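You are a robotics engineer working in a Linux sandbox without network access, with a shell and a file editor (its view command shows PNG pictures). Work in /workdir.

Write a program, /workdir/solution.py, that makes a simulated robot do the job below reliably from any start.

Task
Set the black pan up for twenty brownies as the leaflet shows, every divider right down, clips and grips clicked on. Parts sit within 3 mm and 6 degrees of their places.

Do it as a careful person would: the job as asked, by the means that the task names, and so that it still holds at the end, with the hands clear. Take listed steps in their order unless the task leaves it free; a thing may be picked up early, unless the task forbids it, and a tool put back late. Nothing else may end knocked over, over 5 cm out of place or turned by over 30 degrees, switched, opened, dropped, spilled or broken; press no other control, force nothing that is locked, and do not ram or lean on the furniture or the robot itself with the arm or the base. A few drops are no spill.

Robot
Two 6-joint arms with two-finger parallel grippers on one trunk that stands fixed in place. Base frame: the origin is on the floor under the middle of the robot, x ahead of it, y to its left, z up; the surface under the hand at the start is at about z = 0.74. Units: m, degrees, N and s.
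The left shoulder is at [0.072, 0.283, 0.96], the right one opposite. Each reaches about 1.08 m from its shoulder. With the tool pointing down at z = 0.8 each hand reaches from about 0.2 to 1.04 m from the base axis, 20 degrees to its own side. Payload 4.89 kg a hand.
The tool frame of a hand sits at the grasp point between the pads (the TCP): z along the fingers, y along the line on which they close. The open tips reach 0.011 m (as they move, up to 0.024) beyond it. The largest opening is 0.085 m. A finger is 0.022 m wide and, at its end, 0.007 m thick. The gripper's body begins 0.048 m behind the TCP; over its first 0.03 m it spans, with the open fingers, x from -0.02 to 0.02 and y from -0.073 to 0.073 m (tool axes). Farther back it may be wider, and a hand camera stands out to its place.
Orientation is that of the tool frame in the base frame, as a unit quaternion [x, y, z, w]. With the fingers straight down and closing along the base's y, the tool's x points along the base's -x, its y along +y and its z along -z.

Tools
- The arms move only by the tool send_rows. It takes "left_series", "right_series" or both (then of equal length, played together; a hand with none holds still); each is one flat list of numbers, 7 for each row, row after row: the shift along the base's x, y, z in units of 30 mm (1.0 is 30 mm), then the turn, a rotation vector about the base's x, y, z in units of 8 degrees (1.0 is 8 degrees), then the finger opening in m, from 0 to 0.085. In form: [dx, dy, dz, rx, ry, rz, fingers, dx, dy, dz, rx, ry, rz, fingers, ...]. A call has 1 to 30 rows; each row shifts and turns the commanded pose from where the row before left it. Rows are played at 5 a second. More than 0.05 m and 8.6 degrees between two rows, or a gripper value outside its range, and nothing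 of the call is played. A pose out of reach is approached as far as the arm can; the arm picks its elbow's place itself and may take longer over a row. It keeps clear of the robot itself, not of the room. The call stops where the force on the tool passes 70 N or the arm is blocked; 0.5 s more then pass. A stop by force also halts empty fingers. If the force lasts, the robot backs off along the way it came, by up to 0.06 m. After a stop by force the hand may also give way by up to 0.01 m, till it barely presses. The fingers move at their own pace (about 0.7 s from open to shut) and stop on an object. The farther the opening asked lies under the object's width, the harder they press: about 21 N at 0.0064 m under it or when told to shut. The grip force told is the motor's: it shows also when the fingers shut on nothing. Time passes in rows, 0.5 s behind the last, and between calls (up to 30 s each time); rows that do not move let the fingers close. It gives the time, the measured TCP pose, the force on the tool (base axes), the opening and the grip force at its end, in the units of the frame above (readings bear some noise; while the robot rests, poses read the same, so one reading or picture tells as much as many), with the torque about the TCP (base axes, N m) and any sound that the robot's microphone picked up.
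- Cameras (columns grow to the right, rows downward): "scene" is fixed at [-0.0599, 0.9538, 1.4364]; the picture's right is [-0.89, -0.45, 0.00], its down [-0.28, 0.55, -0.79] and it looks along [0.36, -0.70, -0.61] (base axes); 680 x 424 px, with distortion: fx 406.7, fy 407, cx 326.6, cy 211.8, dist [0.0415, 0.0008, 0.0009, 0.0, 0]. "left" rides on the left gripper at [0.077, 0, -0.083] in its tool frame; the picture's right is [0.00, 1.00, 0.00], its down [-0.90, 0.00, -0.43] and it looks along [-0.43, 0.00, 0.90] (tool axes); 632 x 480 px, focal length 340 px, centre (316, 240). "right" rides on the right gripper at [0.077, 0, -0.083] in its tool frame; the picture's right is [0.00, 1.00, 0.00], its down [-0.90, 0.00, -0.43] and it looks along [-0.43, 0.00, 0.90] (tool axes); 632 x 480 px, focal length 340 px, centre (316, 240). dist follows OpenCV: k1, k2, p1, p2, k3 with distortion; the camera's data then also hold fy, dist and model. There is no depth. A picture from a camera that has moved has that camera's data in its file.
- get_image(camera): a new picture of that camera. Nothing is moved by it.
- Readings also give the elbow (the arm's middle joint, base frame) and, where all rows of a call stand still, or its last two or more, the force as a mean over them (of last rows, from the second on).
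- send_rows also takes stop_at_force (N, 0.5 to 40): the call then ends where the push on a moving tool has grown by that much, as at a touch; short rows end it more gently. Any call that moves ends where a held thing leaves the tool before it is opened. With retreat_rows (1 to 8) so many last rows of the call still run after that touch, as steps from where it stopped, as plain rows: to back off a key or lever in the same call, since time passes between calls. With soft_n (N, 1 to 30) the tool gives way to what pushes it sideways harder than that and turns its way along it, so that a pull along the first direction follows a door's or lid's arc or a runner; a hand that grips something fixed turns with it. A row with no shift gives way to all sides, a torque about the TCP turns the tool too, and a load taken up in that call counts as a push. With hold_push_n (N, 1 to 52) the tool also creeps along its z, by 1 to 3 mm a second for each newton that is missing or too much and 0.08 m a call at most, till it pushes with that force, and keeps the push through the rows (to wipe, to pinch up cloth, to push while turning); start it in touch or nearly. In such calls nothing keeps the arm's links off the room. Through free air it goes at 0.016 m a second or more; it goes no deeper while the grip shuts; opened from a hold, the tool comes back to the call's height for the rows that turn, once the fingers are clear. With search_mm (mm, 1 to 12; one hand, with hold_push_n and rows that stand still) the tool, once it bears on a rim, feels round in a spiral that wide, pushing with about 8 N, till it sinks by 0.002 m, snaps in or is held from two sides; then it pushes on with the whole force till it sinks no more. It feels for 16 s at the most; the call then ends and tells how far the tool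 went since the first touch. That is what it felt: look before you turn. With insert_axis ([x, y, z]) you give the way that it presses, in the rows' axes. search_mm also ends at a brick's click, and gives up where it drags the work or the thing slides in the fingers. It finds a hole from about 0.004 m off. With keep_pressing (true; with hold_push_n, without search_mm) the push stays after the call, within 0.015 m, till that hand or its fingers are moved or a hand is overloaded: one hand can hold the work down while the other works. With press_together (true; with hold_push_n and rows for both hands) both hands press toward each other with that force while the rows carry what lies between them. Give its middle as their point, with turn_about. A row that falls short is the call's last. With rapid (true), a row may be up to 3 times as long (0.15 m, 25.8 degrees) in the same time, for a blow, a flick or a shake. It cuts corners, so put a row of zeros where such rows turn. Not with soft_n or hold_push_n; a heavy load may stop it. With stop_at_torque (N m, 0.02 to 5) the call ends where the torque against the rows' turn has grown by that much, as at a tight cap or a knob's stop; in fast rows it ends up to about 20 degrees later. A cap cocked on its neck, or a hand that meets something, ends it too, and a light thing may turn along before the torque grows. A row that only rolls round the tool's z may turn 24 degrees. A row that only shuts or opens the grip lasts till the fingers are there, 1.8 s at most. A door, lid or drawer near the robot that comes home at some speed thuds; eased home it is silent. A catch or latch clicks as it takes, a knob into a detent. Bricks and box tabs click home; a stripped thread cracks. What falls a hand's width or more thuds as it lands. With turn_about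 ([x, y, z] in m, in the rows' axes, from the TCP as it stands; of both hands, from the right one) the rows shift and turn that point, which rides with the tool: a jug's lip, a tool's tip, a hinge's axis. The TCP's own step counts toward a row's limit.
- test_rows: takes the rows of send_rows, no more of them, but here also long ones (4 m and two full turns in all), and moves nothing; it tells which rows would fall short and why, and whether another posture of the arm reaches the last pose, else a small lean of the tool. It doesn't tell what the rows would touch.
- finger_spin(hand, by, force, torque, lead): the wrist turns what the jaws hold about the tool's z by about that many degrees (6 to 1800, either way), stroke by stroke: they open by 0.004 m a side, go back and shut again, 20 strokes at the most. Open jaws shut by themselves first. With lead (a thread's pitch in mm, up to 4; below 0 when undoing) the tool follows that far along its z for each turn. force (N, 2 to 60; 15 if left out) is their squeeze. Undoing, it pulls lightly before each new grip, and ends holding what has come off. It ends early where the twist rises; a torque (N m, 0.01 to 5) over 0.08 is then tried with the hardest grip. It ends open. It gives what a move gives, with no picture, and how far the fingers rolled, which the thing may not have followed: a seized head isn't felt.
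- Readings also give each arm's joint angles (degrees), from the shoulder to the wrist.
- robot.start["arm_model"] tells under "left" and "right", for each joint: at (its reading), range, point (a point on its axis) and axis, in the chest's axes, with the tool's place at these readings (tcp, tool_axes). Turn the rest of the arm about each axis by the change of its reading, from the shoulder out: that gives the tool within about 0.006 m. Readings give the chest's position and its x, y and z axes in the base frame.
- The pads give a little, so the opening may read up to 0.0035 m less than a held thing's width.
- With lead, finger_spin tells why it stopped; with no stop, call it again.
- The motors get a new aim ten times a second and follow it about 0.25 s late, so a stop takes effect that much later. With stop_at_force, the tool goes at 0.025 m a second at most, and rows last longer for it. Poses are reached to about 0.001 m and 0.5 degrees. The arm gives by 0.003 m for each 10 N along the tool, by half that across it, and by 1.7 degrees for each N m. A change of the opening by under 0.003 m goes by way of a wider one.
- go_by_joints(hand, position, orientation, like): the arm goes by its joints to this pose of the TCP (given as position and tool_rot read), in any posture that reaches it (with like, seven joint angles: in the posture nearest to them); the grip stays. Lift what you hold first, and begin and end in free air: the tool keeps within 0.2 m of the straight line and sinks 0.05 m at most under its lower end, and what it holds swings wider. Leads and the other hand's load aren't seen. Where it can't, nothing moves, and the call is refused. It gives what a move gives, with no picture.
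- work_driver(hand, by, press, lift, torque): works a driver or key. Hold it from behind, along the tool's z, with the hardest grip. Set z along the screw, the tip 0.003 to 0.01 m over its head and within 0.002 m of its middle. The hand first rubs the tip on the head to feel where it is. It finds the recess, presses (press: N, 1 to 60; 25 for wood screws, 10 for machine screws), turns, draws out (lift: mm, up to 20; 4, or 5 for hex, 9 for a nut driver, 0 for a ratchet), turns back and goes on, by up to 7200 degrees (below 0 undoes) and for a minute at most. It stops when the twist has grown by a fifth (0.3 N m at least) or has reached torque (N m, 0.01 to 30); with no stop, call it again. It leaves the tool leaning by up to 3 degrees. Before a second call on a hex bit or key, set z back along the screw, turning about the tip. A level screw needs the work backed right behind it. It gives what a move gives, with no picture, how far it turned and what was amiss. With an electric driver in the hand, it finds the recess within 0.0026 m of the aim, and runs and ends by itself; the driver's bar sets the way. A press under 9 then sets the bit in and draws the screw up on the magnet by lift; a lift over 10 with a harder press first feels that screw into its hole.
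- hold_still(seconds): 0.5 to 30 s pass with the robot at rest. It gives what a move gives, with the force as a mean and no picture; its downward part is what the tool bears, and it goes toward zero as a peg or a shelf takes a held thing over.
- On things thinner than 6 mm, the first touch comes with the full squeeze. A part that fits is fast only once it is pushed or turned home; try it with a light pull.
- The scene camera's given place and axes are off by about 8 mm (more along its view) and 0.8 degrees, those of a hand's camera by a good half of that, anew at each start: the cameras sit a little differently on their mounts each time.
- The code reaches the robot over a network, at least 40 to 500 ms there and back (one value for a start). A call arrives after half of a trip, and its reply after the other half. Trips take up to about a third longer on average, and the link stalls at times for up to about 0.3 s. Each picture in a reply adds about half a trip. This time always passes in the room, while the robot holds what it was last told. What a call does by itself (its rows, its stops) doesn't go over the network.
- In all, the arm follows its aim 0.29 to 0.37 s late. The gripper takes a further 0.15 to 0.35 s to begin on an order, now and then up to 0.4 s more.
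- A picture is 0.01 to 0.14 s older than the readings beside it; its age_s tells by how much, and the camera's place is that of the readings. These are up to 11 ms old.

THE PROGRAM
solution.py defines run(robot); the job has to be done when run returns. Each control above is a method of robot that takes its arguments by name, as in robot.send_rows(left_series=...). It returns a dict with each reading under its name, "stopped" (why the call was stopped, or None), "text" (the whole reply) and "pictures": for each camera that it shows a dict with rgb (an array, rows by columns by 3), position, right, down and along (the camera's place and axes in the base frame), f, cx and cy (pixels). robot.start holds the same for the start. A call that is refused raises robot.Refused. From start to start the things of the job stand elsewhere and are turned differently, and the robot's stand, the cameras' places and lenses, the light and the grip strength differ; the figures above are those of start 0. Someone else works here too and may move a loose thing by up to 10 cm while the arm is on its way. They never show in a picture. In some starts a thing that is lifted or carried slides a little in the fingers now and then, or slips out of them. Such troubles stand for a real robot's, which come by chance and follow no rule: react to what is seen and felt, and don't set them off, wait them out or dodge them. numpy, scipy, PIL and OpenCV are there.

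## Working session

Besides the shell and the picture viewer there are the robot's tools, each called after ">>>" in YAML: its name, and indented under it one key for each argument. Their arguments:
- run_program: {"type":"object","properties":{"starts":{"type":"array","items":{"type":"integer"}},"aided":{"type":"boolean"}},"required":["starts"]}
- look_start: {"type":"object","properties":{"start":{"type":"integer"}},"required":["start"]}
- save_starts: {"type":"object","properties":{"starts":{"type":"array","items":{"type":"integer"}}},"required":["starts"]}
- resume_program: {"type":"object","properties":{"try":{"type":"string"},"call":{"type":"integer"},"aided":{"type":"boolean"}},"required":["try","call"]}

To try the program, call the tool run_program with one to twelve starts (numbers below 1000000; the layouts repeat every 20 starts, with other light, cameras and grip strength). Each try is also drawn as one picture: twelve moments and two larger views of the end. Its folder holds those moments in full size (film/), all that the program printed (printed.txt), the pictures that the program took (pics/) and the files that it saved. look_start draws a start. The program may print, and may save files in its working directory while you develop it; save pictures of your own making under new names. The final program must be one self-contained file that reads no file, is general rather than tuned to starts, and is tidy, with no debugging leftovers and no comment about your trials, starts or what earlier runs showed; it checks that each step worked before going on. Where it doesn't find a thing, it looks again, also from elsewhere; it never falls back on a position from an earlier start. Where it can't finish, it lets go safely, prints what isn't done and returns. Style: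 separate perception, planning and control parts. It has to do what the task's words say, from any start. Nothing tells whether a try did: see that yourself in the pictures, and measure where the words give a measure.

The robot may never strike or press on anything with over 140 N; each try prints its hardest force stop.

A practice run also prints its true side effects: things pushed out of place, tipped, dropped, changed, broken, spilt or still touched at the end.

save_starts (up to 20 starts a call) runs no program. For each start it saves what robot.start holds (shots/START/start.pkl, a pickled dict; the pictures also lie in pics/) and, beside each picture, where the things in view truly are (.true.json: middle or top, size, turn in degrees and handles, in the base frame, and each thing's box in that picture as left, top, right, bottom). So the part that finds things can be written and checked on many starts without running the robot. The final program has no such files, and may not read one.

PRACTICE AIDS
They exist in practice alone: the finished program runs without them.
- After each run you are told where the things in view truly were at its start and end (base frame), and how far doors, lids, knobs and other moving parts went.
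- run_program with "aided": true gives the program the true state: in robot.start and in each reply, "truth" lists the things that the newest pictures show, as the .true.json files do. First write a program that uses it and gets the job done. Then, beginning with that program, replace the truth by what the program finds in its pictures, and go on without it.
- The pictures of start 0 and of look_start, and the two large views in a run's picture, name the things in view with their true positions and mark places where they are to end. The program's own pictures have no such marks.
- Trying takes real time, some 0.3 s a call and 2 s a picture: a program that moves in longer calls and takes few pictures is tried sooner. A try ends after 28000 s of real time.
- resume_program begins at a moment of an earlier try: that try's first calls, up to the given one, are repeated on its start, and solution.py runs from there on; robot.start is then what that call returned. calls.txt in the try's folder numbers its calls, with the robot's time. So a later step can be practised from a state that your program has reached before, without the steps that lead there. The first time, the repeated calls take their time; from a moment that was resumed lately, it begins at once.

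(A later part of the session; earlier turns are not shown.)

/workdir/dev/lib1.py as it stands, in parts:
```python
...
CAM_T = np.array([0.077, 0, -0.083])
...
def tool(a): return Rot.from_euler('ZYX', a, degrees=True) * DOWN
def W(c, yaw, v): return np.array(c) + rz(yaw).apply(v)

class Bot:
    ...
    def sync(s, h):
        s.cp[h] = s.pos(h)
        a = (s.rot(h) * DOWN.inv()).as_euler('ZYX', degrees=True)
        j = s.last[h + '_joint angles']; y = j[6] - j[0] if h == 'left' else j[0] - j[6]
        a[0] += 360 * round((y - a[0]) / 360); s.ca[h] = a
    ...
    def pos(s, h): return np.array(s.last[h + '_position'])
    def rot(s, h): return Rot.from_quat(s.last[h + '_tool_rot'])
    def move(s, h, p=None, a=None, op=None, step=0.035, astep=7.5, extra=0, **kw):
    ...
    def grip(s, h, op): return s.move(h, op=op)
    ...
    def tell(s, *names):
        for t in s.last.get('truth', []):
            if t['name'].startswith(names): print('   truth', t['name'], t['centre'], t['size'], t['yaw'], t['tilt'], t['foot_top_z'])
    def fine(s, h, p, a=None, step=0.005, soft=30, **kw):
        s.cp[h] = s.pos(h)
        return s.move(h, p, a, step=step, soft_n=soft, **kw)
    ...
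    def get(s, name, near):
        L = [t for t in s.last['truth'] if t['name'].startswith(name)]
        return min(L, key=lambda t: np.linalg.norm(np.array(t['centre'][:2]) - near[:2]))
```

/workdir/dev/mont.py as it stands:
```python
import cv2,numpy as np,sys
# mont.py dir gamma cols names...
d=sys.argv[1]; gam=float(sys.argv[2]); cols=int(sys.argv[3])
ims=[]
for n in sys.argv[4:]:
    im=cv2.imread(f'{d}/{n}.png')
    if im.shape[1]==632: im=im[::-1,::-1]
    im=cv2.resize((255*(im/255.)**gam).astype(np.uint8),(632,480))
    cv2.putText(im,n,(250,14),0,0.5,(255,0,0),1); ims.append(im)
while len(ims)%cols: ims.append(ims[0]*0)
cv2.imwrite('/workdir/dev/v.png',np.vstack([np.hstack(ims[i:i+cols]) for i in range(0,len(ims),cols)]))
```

View /workdir/dev/v.png

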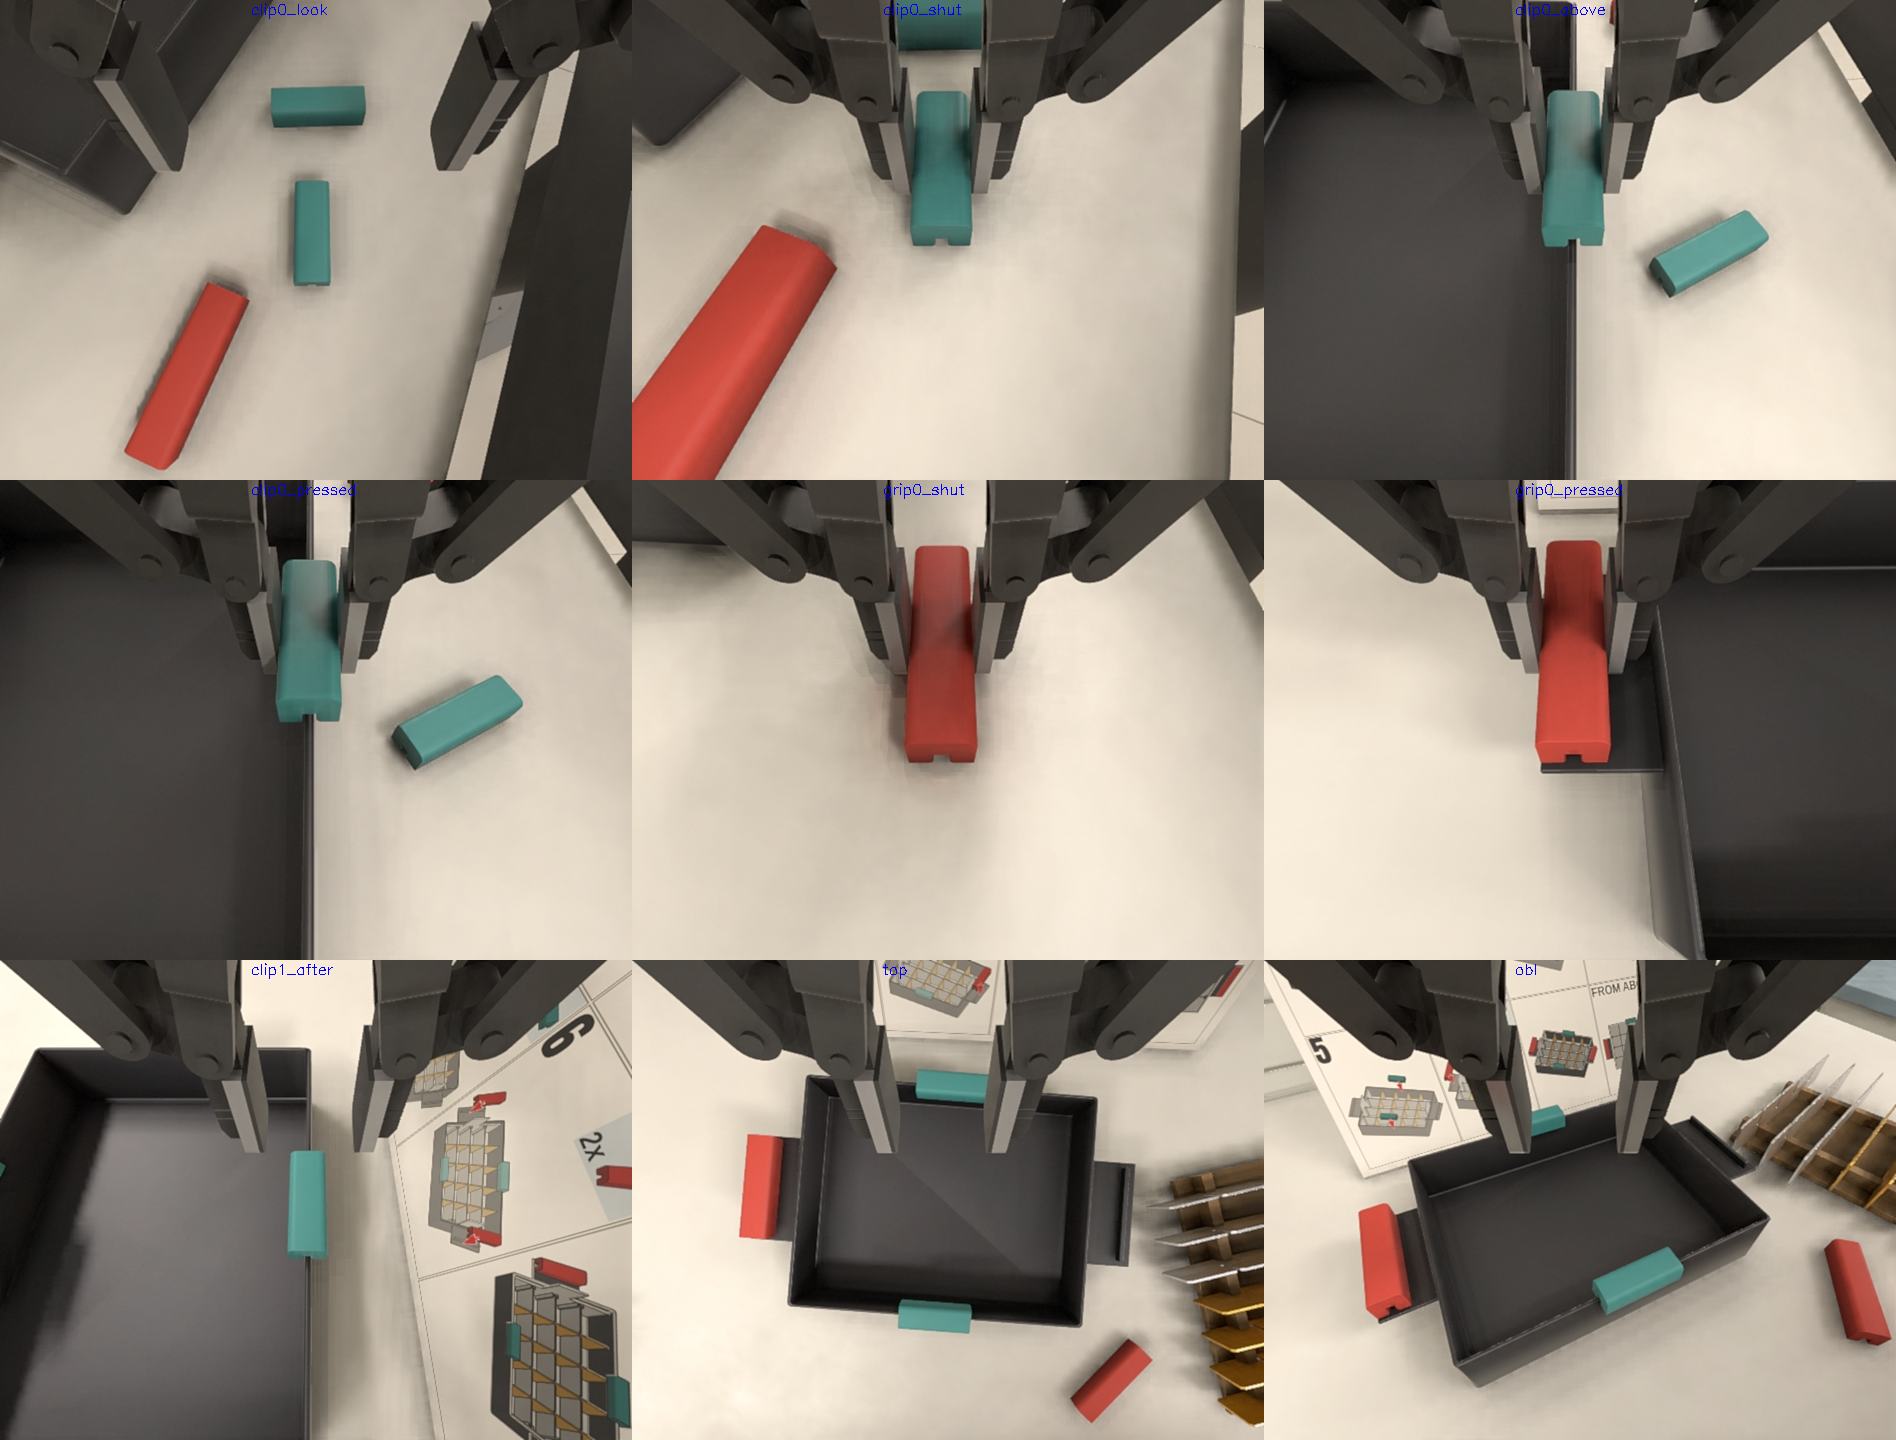

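```bash
cd /workdir; cat dev/e5.py | head -40; python3 dev/mont.py runs/009_start0 0.8 3 long2_side long2_own long1_own short0_side short1_own short1_after
```

```text
def run(robot):
    b = Bot(robot)
    h = 'right'
    b.move(h, [0.55, -0.1, 0.93], extra=2)
    out = {}
    def series(name, d, step, n=24, da=0, **kw):
        L = []
        for i in range(n):
            sg = (-1) ** i
            b.move(h, b.cp[h] + sg * np.array(d) / 1000, b.ca[h] + [sg * da, 0, 0], step=step / 1000, **kw)
            L.append(np.r_[(b.pos(h) - b.cp[h]) * 1000, np.degrees((b.rot(h) * tool(b.ca[h]).inv()).as_rotvec()), b.last['t']])
        L = np.array(L); out[name] = L
        print(name, 'mean', L[:, :6].mean(0).round(2), 'sd', L[:, :6].std(0).round(2), 'dsd', np.diff(L[:, :6], axis=0).std(0).round(2), 'dt', np.diff(L[:, 6]).mean().round(2))
    series('0.05', [0, 0, 0.05], 1)
    series('0.5', [0, 0, 0.5], 1)
    series('2', [0, 0, 2], 2.1)
    series('5x1', [0, 0, 5], 1.01)
    series('1x10', [0, 0, 10], 10.1)
    series('10x2', [0, 0, 20], 2.01)
    series('10x2 stop', [0, 0, 20], 2.01, stop_at_force=5)
    series('4x5 stop', [0, 0, 20], 5.01, stop_at_force=5)
    series('4x5 soft', [0, 0, 20], 5.01, soft_n=3)
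    series('3x33', [0, 100, 0], 34)
    series('0.5b', [0, 0, 0.5], 1)
    series('yaw', [0, 0, 0], 1, da=1)
    pickle.dump(out, open('noise.pkl', 'wb'))
```

View /workdir/dev/v.png

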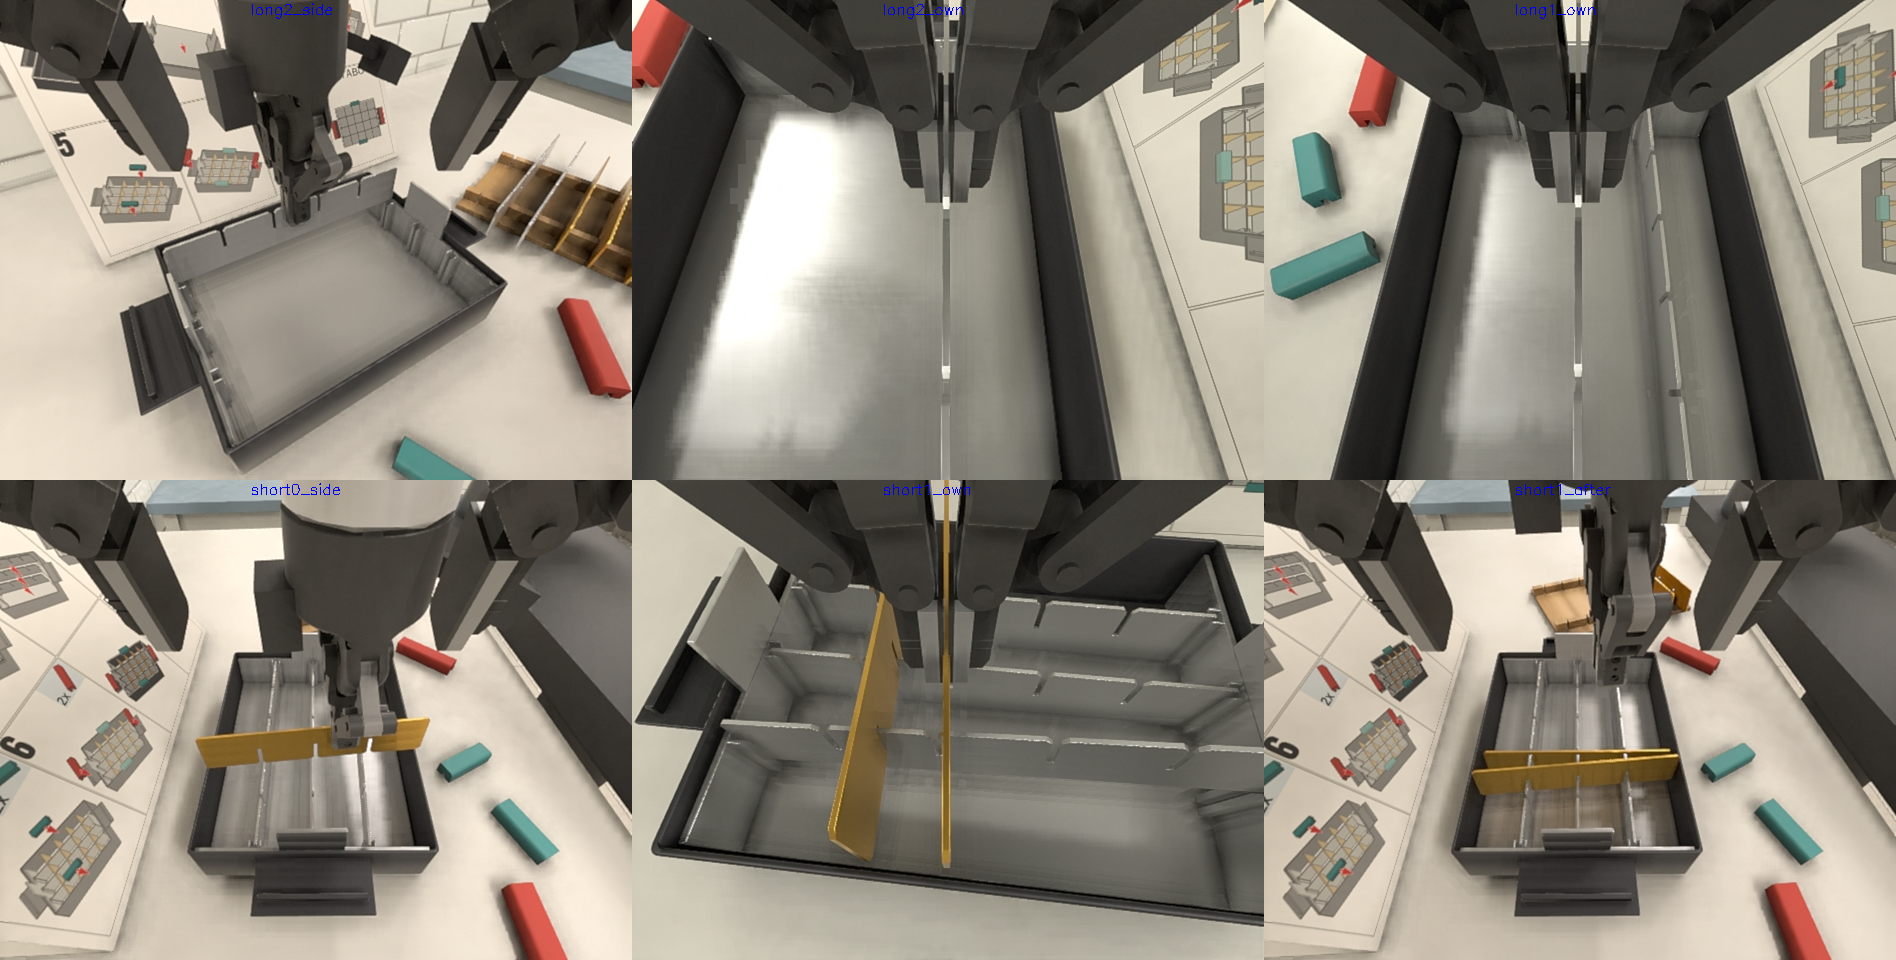

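```bash
cd /workdir; cat > dev/e10.py <<'EOF'
import traceback
def near_angle(a, ref, per=180): return ref + (a - ref + per / 2) % per - per / 2
def run(robot):
    b = Bot(robot); K = {}; cnt = [0]
    def pic(h, name):
        cnt[0] += 1
        b.pic(h, '%03d_%s' % (cnt[0], name)); absorb()
    def absorb():
        for t in b.last.get('truth', []):
            L = K.setdefault(t['name'], [])
            c = np.array(t['centre'])
            if t['name'] in ('square-cornered baking pan', 'lifting insert', 'strip holder', 'leaflet'):
                if L and t['name'] != 'lifting insert' and (np.linalg.norm(c - L[0]['centre']) > 0.0025 or abs(t['yaw'] - L[0]['yaw']) > 1.5): print('MOVED', t['name'], L[0]['centre'], L[0]['yaw'], '->', t['centre'], t['yaw'], 't', b.last['t'], 'hands', b.pos('left'), b.pos('right'))
                L[:] = [t]
    def view(h, target, a, dist, name):
        R = tool(a)
        go(h, np.array(target) - R.apply([-0.431, 0, 0.902]) * dist - R.apply(CAM_T), a, extra=2)
        pic(h, name)
    def go(h, p, a=None, **kw):
        rep = b.move(h, p, a, **kw)
        e = np.linalg.norm(b.pos(h) - b.cp[h]); ea = np.degrees((b.rot(h) * tool(b.ca[h]).inv()).magnitude())
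        if e > 0.007 or ea > 2:
            print('SHORT', h, p, a, b.pos(h), round(ea, 1), [l for l in rep['text'].split('\n') if not l.startswith(('left', 'right', 'chest', 't:'))]); b.sync(h)
        if rep.get('heard'): print('HEARD', rep['heard'])
        return rep
    def obj(name):
        t = K[name][0]; return np.array(t['centre'][:2] + [0.74]), t['yaw']
    def inhand(h, name, tag):
        t = b.get(name, b.pos(h)) if any(x['name'].startswith(name) for x in b.last['truth']) else None
        if t is None: print('   ', tag, 'not seen'); return
        d = b.rot(h).inv().apply(np.array(t['centre']) - b.pos(h)) * 1000
        print('   ', tag, 't=%.0f' % b.last['t'], 'rel', d.round(1), 'yaw', round(near_angle(t['yaw'] - b.ca[h][0], 0, 90), 1), 'tilt', t['tilt'], t['foot_top_z'], 'op', b.last[h + '_opening'], b.last[h + '_finger_force'], 'F', b.last[h + '_wrist_force'], 'T', b.last[h + '_ft_torque'])
        return t
    PAN = 'square-cornered baking pan'
    absorb()
    view('left', [0.47, 0.5, 0.74], [0, 25, 0], 0.48, 'surveyL')
    small = {tuple(t['centre']): t for t in b.last['truth'] if t['name'] in ('rim clip', 'handle grip')}
    view('right', [0.45, -0.04, 0.74], [0, 25, 0], 0.48, 'surveyR')
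    small.update({tuple(t['centre']): t for t in b.last['truth'] if t['name'] in ('rim clip', 'handle grip')})
    PARK = {'left': [0.42, 0.55, 1.05], 'right': [0.42, -0.35, 1.05]}
    go('left', PARK['left'], [0, 0, 0])
    for h in ('right', 'left'):
        pan, py = obj(PAN)
        for i, (y, p, d) in enumerate([(py, 25, 0.27), (py + 90, 0, 0.36), (py + 180, 25, 0.27), (py + 180, -5, 0.36)]):
            view(h, pan + [0, 0, 0.04], [y, p, 0], d, 'cal%s%d' % (h[0], i))
        go(h, PARK[h], [0, 0, 0])
    def seat(h, name, t, a, z0, z1, helper):
        go(h, t + [0, 0, z0 + 0.012], a, step=0.025)
        b.fine(h, t + [0, 0, z0], a); pic(h, name + '_own'); inhand(h, name.split('_')[0], 'hover')
        if helper: pic(helper, name + '_side')
        if b.last[h + '_opening'] < 0.001: print('LOST', name); return False
        rep = b.fine(h, t + [0, 0, z1 - 0.004], step=0.004, soft=2, stop_at_force=4)
        print('    down dz=%.1f' % ((b.pos(h)[2] - 0.74 - z1) * 1000), 'dxy', ((b.pos(h) - t)[:2] * 1000).round(1), b.last[h + '_wrist_force'], b.last[h + '_ft_torque'], rep.get('heard'))
        return True
    # insert
    h = 'left'
    ins, iy = obj('lifting insert'); pan, py = obj(PAN)
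    view('right', W(pan, py, [0.03, 0, 0.08]), [py + 180, -20, 0], 0.36, 'watchR')
    view(h, ins + [0, 0, 0.04], [near_angle(iy - 90, -45), 25, 0], 0.33, 'ins_look')
    for k in range(3):
        ins, iy = obj('lifting insert'); ty = near_angle(iy - 90, -45)
        g = W(ins, ty + 90, [0.1175, 0, 0.079])
        go(h, g + [0, 0, 0.07], [ty, 0, 0], op=0.03, extra=1); pic(h, 'ins_hover')
        if np.linalg.norm(obj('lifting insert')[0] - ins) < 0.002: break
        print('MOVED insert', ins, iy, obj('lifting insert'))
    b.fine(h, g, stop_at_force=5); pic(h, 'ins_at'); inhand(h, 'lifting', 'at')
    b.grip(h, 0); b.fine(h, g + [0, 0, 0.02]); go(h, g + [0, 0, 0.08], step=0.02); pic(h, 'ins_held'); inhand(h, 'lifting', 'lifted')
    pan, py = obj(PAN)
    if seat(h, 'lifting', W(pan, py, [-0.1177, 0, 0]), [py + 90, 0, -1.1], 0.079 + 0.068, 0.086, 'right'):
        b.grip(h, 0.014); go(h, b.cp[h] + [0, 0, 0.08], step=0.02)
    b.open[h] = 0.085
    view(h, pan + [0, 0, 0.04], [py + 90, 25, 0], 0.3, 'ins_after'); b.tell('lift', 'squ')
    go('right', PARK['right'], [90, 0, 0])
    view('left', W(pan, py, [0, 0, 0.08]), [py + 45, -15, 0], 0.42, 'watchL')
    h = 'right'
    zs = 0.010 + 0.02 + 0.024
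    jobs = [(3, 'long', [0, 0.046], 180, 0.045), (2, 'long', [0, 0], 180, 0.085), (1, 'long', [0, -0.046], 180, 0.055)]
    jobs += [(-i, 'short', [x, 0], 90, 0.055) for i, x in enumerate((-0.069, -0.023, 0.023, 0.069))]
    for k, name, xy, dy, up in jobs:
        print('==', name, k)
        if k == 0: view('left', W(pan, py, [0, 0, 0.08]), [py + 10, -15, 0], 0.45, 'watchL')
        for i in range(3):
            hol, hy = obj('strip holder')
            g = W(hol, hy, [0, k * 0.033, 0.052])
            go(h, g + [0, 0, 0.1], [hy + 180, 0, 0], op=0.018, extra=1); pic(h, name + '_hover')
            if np.linalg.norm(obj('strip holder')[0] - hol) < 0.002: break
        t = b.get(name, g); g[:2] = t['centre'][:2]
        go(h, g + [0, 0, 0.035], step=0.02); b.fine(h, g, stop_at_force=6); inhand(h, name, 'at')
        b.grip(h, 0); b.fine(h, g + [0, 0, 0.02]); go(h, g + [0, 0, 0.11], step=0.03); pic(h, name + '_held'); inhand(h, name, 'lifted')
        ins, iy = obj('lifting insert'); pan, py = obj(PAN)
        if np.linalg.norm(ins - pan) > 0.004: ins = pan
        t = W(ins, py, xy + [0])
        go(h, t + [0, 0, 0.162], [py + dy, 0, 0])
        if seat(h, name, t, [py + dy, 0, 0], zs + up, zs, 'left'):
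            b.grip(h, 0.012)
        go(h, t + [0, 0, 0.162], step=0.02); pic(h, name + '_after'); inhand(h, name, 'after')
    go('right', PARK['right'], [0, 0, 0]); go('left', PARK['left'], [0, 0, 0])
    clips = [t for t in small.values() if t['name'] == 'rim clip']; grips = sorted([t for t in small.values() if t['name'] != 'rim clip'], key=lambda t: -t['centre'][1])
    todo = list(zip(clips, [([0, 0.0962], 0), ([0, -0.0962], 0)])) + list(zip(grips, [([-0.1524, 0], 90), ([0.1524, 0], 90)]))
    for n, (t, (xy, dy)) in enumerate(todo):
        name = t['name'].split()[0]; h = 'left' if n < 3 else 'right'
        if n == 3: go('left', PARK['left'], [0, 0, 0])
        print('==', name, n)
        for i in range(3):
            c = np.array(t['centre'][:2] + [0.74]); yaw = near_angle(t['yaw'] + (90 if name == 'handle' else 0), 0)
            g = c + [0, 0, 0.027]
            go(h, g + [0, 0, 0.11], [yaw, 0, 0], op=0.085, extra=1); pic(h, name + '_hover')
            t = b.get(name, c)
            if np.linalg.norm(t['centre'][:2] - c[:2]) < 0.002: break
            print('MOVED', name, c, t['centre'], t['yaw'])
        go(h, g + [0, 0, 0.04], op=0.04, step=0.02); b.fine(h, g, stop_at_force=6); pic(h, name + '_at'); inhand(h, name, 'at')
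        b.grip(h, 0); go(h, g + [0, 0, 0.11], step=0.025); pic(h, name + '_held'); inhand(h, name, 'lifted')
        pan, py = obj(PAN); t = W(pan, py, xy + [0]); a = [near_angle(py + dy, 0 if dy else -90), 0, 0]
        go(h, t + [0, 0, 0.137], a)
        if seat(h, name, t, a, 0.092, 0.078 if name == 'rim' else 0.075, None): b.grip(h, 0.032)
        go(h, t + [0, 0, 0.15], step=0.02)
    go('right', PARK['right'], [0, 0, 0]); b.open['left'] = 0.085
    view('left', pan + [0, 0, 0.04], [0, 25, 0], 0.3, 'end_top'); view('left', pan + [0, 0, 0.04], [-45, -10, 0], 0.33, 'end_obl')
    b.tell('lift', 'squ', 'long', 'short', 'rim', 'handle')
    go('left', PARK['left'], [0, 0, 0])
EOF
cat dev/lib1.py dev/e10.py > solution.py
```

```text
(no output)
```

>>> run_program:
  starts: [1,2]
  aided: true

```text
start 1: the program ran to its end; ended at 344 s after 235 calls; force stops 0; side effects: none; picture: runs/011_start1/film.png
truly, at the start (base frame, m): square-cornered baking pan middle [0.466, 0.176, 0.768], turned -94.0 degrees; lifting insert middle [0.488, 0.582, 0.78], turned -36.0 degrees; long divider middle [0.533, -0.164, 0.768], turned -107.0 degrees; long divider middle [0.565, -0.174, 0.768], turned -107.0 degrees; long divider middle [0.596, -0.183, 0.768], turned -107.0 degrees; short divider middle [0.407, -0.126, 0.768], turned -107.0 degrees; short divider middle [0.438, -0.136, 0.768], turned -107.0 degrees; short divider middle [0.47, -0.145, 0.768], turned -107.0 degrees; short divider middle [0.502, -0.155, 0.768], turned -107.0 degrees; rim clip middle [0.271, 0.245, 0.748], turned -180.0 degrees; handle grip middle [0.286, 0.324, 0.749], turned -151.0 degrees; rim clip middle [0.224, 0.107, 0.748], turned 126.0 degrees; handle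 grip middle [0.253, 0.009, 0.749], turned 92.0 degrees; leaflet middle [0.734, 0.206, 0.873], turned -87.0 degrees; strip holder middle [0.502, -0.155, 0.751], turned -107.0 degrees
truly, at the end (base frame, m): square-cornered baking pan middle [0.466, 0.176, 0.768], turned -94.0 degrees; lifting insert middle [0.466, 0.177, 0.787], turned 86.0 degrees; long divider middle [0.42, 0.18, 0.77], turned -94.0 degrees; long divider middle [0.466, 0.176, 0.77], turned -94.0 degrees; long divider middle [0.511, 0.173, 0.77], turned -94.0 degrees; short divider middle [0.461, 0.107, 0.77], turned 176.0 degrees; short divider middle [0.464, 0.154, 0.77], turned 176.0 degrees; short divider middle [0.467, 0.2, 0.77], turned 176.0 degrees; short divider middle [0.47, 0.246, 0.77], turned 176.0 degrees; rim clip middle [0.561, 0.169, 0.799], turned 86.0 degrees; handle grip middle [0.286, 0.324, 0.749], turned -151.0 degrees; rim clip middle [0.37, 0.183, 0.799], turned 87.0 degrees; handle grip middle [0.455, 0.023, 0.799], turned 86.0 degrees; strip holder middle [0.5, -0.154, 0.751], turned -107.0 degrees
]
    hover t=290 rel [-0.4  0.6 19.8] yaw 1.0 tilt 0 [0.804, 0.82] op 0.0197 41.0 F [-0.5, -0.2, -0.8] T [-0.03, -0.02, -0.01]
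STOPPED stopped in row 5 (left hand): the force on the tool changed by as much as was asked; the c
    down dz=1.1 dxy [-0.1 -0.1] [0.2, -0.1, -1.8] [0.0, -0.12, 0.03] snap
== handle 2
SHORT left [0.286 0.324 0.807] None [0.2876 0.3237 0.8289] 0.6 []
    at t=300 rel [ 0.9 -1.9 79.9] yaw -0.3 tilt 0 [0.74, 0.758] op 0.0396 0.1 F [-0.5, -0.9, -0.2] T [0.01, 0.01, 0.02]
SHORT left [0.286 0.324 0.877] None [0.2892 0.3237 0.9404] 0.0 []
    lifted t=303 rel [  1.4  -4.2 191.4] yaw -0.3 tilt 0 [0.74, 0.758] op 0.0001 33.3 F [-0.3, -0.7, 1.0] T [-0.03, -0.03, -0.01]
    hover t=308 rel [190.3 -16.6  83. ] yaw 33.0 tilt 0 [0.74, 0.758] op 0.0001 33.5 F [0.8, 0.1, 0.6] T [0.04, 0.03, 0.01]
LOST handle
== handle 3
    at t=320 rel [ 0.4 -0.1 18.1] yaw 0.0 tilt 0 [0.74, 0.758] op 0.0401 0.0 F [-0.2, 0.1, -0.1] T [0.01, 0.0, 0.0]
    lifted t=323 rel [-0.3  0.1 18.1] yaw -1.0 tilt 0 [0.848, 0.867] op 0.0222 40.9 F [-0.8, -0.1, -0.4] T [0.05, 0.0, -0.01]
    hover t=327 rel [-0.2  0.3 18. ] yaw -1.0 tilt 0 [0.805, 0.824] op 0.0222 40.6 F [0.3, -0.3, -1.2] T [0.0, -0.01, -0.01]
STOPPED stopped in row 5 (right hand): the force on the tool changed by as much as was asked; the 
    down dz=7.6 dxy [0.4 0.5] [0.0, 0.2, 1.9] [-0.02, 0.04, 0.0] None
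   truth square-cornered baking pan [0.466, 0.176, 0.768] [0.327, 0.195, 0.057] -94.0 0 [0.74, 0.797]
   truth lifting insert [0.466, 0.177, 0.787] [0.238, 0.186, 0.08] 86.0 0 [0.747, 0.827]
   truth long divider [0.42, 0.18, 0.77] [0.23, 0.002, 0.04] -94.0 0 [0.75, 0.79]
   truth long divider [0.466, 0.176, 0.77] [0.23, 0.002, 0.04] -94.0 0 [0.75, 0.79]
   truth long divider [0.511, 0.173, 0.77] [0.23, 0.002, 0.04] -94.0 0 [0.75, 0.79]
   truth short divider [0.461, 0.107, 0.77] [0.184, 0.002, 0.04] 176.0 2 [0.75, 0.79]
   truth short divider [0.464, 0.154, 0.77] [0.184, 0.002, 0.04] 176.0 1 [0.75, 0.79]
   truth short divider [0.467, 0.2, 0.77] [0.184, 0.002, 0.04] 176.0 0 [0.75, 0.79]
   truth short divider [0.47, 0.246, 0.77] [0.184, 0.002, 0.04] 176.0 0 [0.75, 0.79]
   truth rim clip [0.561, 0.169, 0.799] [0.058, 0.02, 0.016] 86.0 0 [0.791, 0.807]
   truth handle grip [0.286, 0.324, 0.749] [0.022, 0.084, 0.018] -151.0 0 [0.74, 0.758]
   truth rim clip [0.37, 0.183, 0.799] [0.058, 0.02, 0.016] 87.0 0 [0.791, 0.807]
   truth handle grip [0.455, 0.023, 0.799] [0.022, 0.084, 0.018] 86.0 0 [0.79, 0.808]

start 2: the program ran to its end; ended at 348 s after 232 calls; force stops 0; side effects: none; picture: runs/011_start2/film.png
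truly, at the start (base frame, m): square-cornered baking pan middle [0.467, 0.15, 0.768], turned -95.0 degrees; lifting insert middle [0.464, 0.493, 0.78], turned 80.0 degrees; long divider middle [0.465, -0.218, 0.768], turned -111.0 degrees; long divider middle [0.495, -0.23, 0.768], turned -111.0 degrees; long divider middle [0.526, -0.242, 0.768], turned -111.0 degrees; short divider middle [0.341, -0.171, 0.768], turned -111.0 degrees; short divider middle [0.372, -0.183, 0.768], turned -111.0 degrees; short divider middle [0.403, -0.194, 0.768], turned -111.0 degrees; short divider middle [0.434, -0.206, 0.768], turned -111.0 degrees; rim clip middle [0.263, 0.217, 0.748], turned -179.0 degrees; handle grip middle [0.29, 0.354, 0.749], turned -16.0 degrees; rim clip middle [0.245, 0.165, 0.748], turned -18.0 degrees; handle grip middle [0.259, 0.043, 0.749], turned 160.0 degrees; strip holder middle [0.434, -0.206, 0.751], turned -111.0 degrees; leaflet middle [0.732, 0.064, 0.873], turned -82.0 degrees
truly, at the end (base frame, m): square-cornered baking pan middle [0.467, 0.15, 0.768], turned -95.0 degrees; lifting insert middle [0.41, 0.548, 0.78], turned 80.0 degrees; long divider middle [0.421, 0.154, 0.767], turned -95.0 degrees; long divider middle [0.467, 0.151, 0.767], turned -95.0 degrees; long divider middle [0.513, 0.147, 0.767], turned -95.0 degrees; short divider middle [0.461, 0.082, 0.767], turned 176.0 degrees; short divider middle [0.465, 0.128, 0.767], turned 176.0 degrees; short divider middle [0.469, 0.174, 0.767], turned 176.0 degrees; short divider middle [0.473, 0.219, 0.767], turned 176.0 degrees; rim clip middle [0.562, 0.141, 0.799], turned 85.0 degrees; handle grip middle [0.29, 0.354, 0.749], turned -16.0 degrees; rim clip middle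 [0.371, 0.159, 0.799], turned -94.0 degrees; handle grip middle [0.453, -0.002, 0.797], turned 85.0 degrees; strip holder middle [0.434, -0.206, 0.751], turned -111.0 degrees
rel [-0.6  0.1 18.7] yaw 1.0 tilt 0 [0.805, 0.821] op 0.0201 22.9 F [1.2, -0.2, 0.2] T [0.05, 0.0, 0.0]
STOPPED stopped in row 5 (left hand): the force on the tool changed by as much as was asked; the c
    down dz=-0.4 dxy [-0.1  1.4] [0.1, 3.4, -1.6] [-0.02, -0.1, 0.05] snap
== handle 2
SHORT left [0.29  0.354 0.807] None [0.2904 0.3527 0.8356] 0.6 []
    at t=301 rel [-1.3  1.1 85.9] yaw -0.3 tilt 0 [0.74, 0.758] op 0.0403 0.0 F [0.0, 0.6, 0.3] T [-0.02, -0.02, 0.02]
SHORT left [0.29  0.354 0.877] None [0.2901 0.3524 0.9434] 0.1 []
    lifted t=304 rel [ -1.8   2.2 194.4] yaw -0.3 tilt 0 [0.74, 0.758] op 0.0001 15.2 F [0.4, 0.0, -0.3] T [-0.03, 0.0, 0.0]
    hover t=310 rel [194.7  35.4  83.5] yaw -11.0 tilt 0 [0.74, 0.758] op 0.0001 16.3 F [0.3, -0.7, -0.2] T [-0.02, 0.0, -0.02]
LOST handle
== handle 3
    at t=322 rel [ 0.3 -0.1 18.2] yaw 0.0 tilt 0 [0.74, 0.758] op 0.0398 0.1 F [-0.3, -0.3, -0.7] T [-0.01, -0.01, 0.01]
    lifted t=326 rel [ 0.8 -0.1 18.3] yaw 0.0 tilt 0 [0.85, 0.868] op 0.0221 22.6 F [0.6, 0.0, -1.0] T [0.03, 0.0, 0.0]
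    hover t=331 rel [ 0.2  0.4 18.4] yaw 0.0 tilt 0 [0.805, 0.823] op 0.0221 22.6 F [0.7, 0.1, 0.0] T [0.02, 0.01, -0.01]
STOPPED stopped in row 6 (right hand): the force on the tool changed by as much as was asked; the 
    down dz=0.4 dxy [-0.4  0.1] [-0.9, 0.6, -0.7] [0.07, -0.07, -0.01] snap
   truth square-cornered baking pan [0.467, 0.15, 0.768] [0.327, 0.195, 0.057] -95.0 0 [0.74, 0.797]
   truth lifting insert [0.41, 0.548, 0.78] [0.238, 0.186, 0.08] 80.0 0 [0.74, 0.82]
   truth long divider [0.421, 0.154, 0.767] [0.23, 0.002, 0.04] -95.0 0 [0.747, 0.787]
   truth long divider [0.467, 0.151, 0.767] [0.23, 0.002, 0.04] -95.0 0 [0.747, 0.787]
   truth long divider [0.513, 0.147, 0.767] [0.23, 0.002, 0.04] -95.0 0 [0.747, 0.787]
   truth short divider [0.461, 0.082, 0.767] [0.184, 0.002, 0.04] 176.0 0 [0.747, 0.787]
   truth short divider [0.465, 0.128, 0.767] [0.184, 0.002, 0.04] 176.0 0 [0.747, 0.787]
   truth short divider [0.469, 0.174, 0.767] [0.184, 0.002, 0.04] 176.0 0 [0.747, 0.787]
   truth short divider [0.473, 0.219, 0.767] [0.184, 0.002, 0.04] 176.0 2 [0.747, 0.787]
   truth rim clip [0.562, 0.141, 0.799] [0.058, 0.02, 0.016] 85.0 0 [0.791, 0.807]
   truth handle grip [0.29, 0.354, 0.749] [0.022, 0.084, 0.018] -16.0 0 [0.74, 0.758]
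   truth rim clip [0.371, 0.159, 0.799] [0.058, 0.02, 0.016] -94.0 0 [0.791, 0.807]
   truth handle grip [0.453, -0.002, 0.797] [0.022, 0.084, 0.018] 85.0 0 [0.788, 0.806]
```

```bash
cd /workdir; ls runs
```

```text
002_start0
003_start0
004_start0
005_start0
006_start0
007_start0
008_start0
009_start0
010_start0
011_start1
011_start2
```

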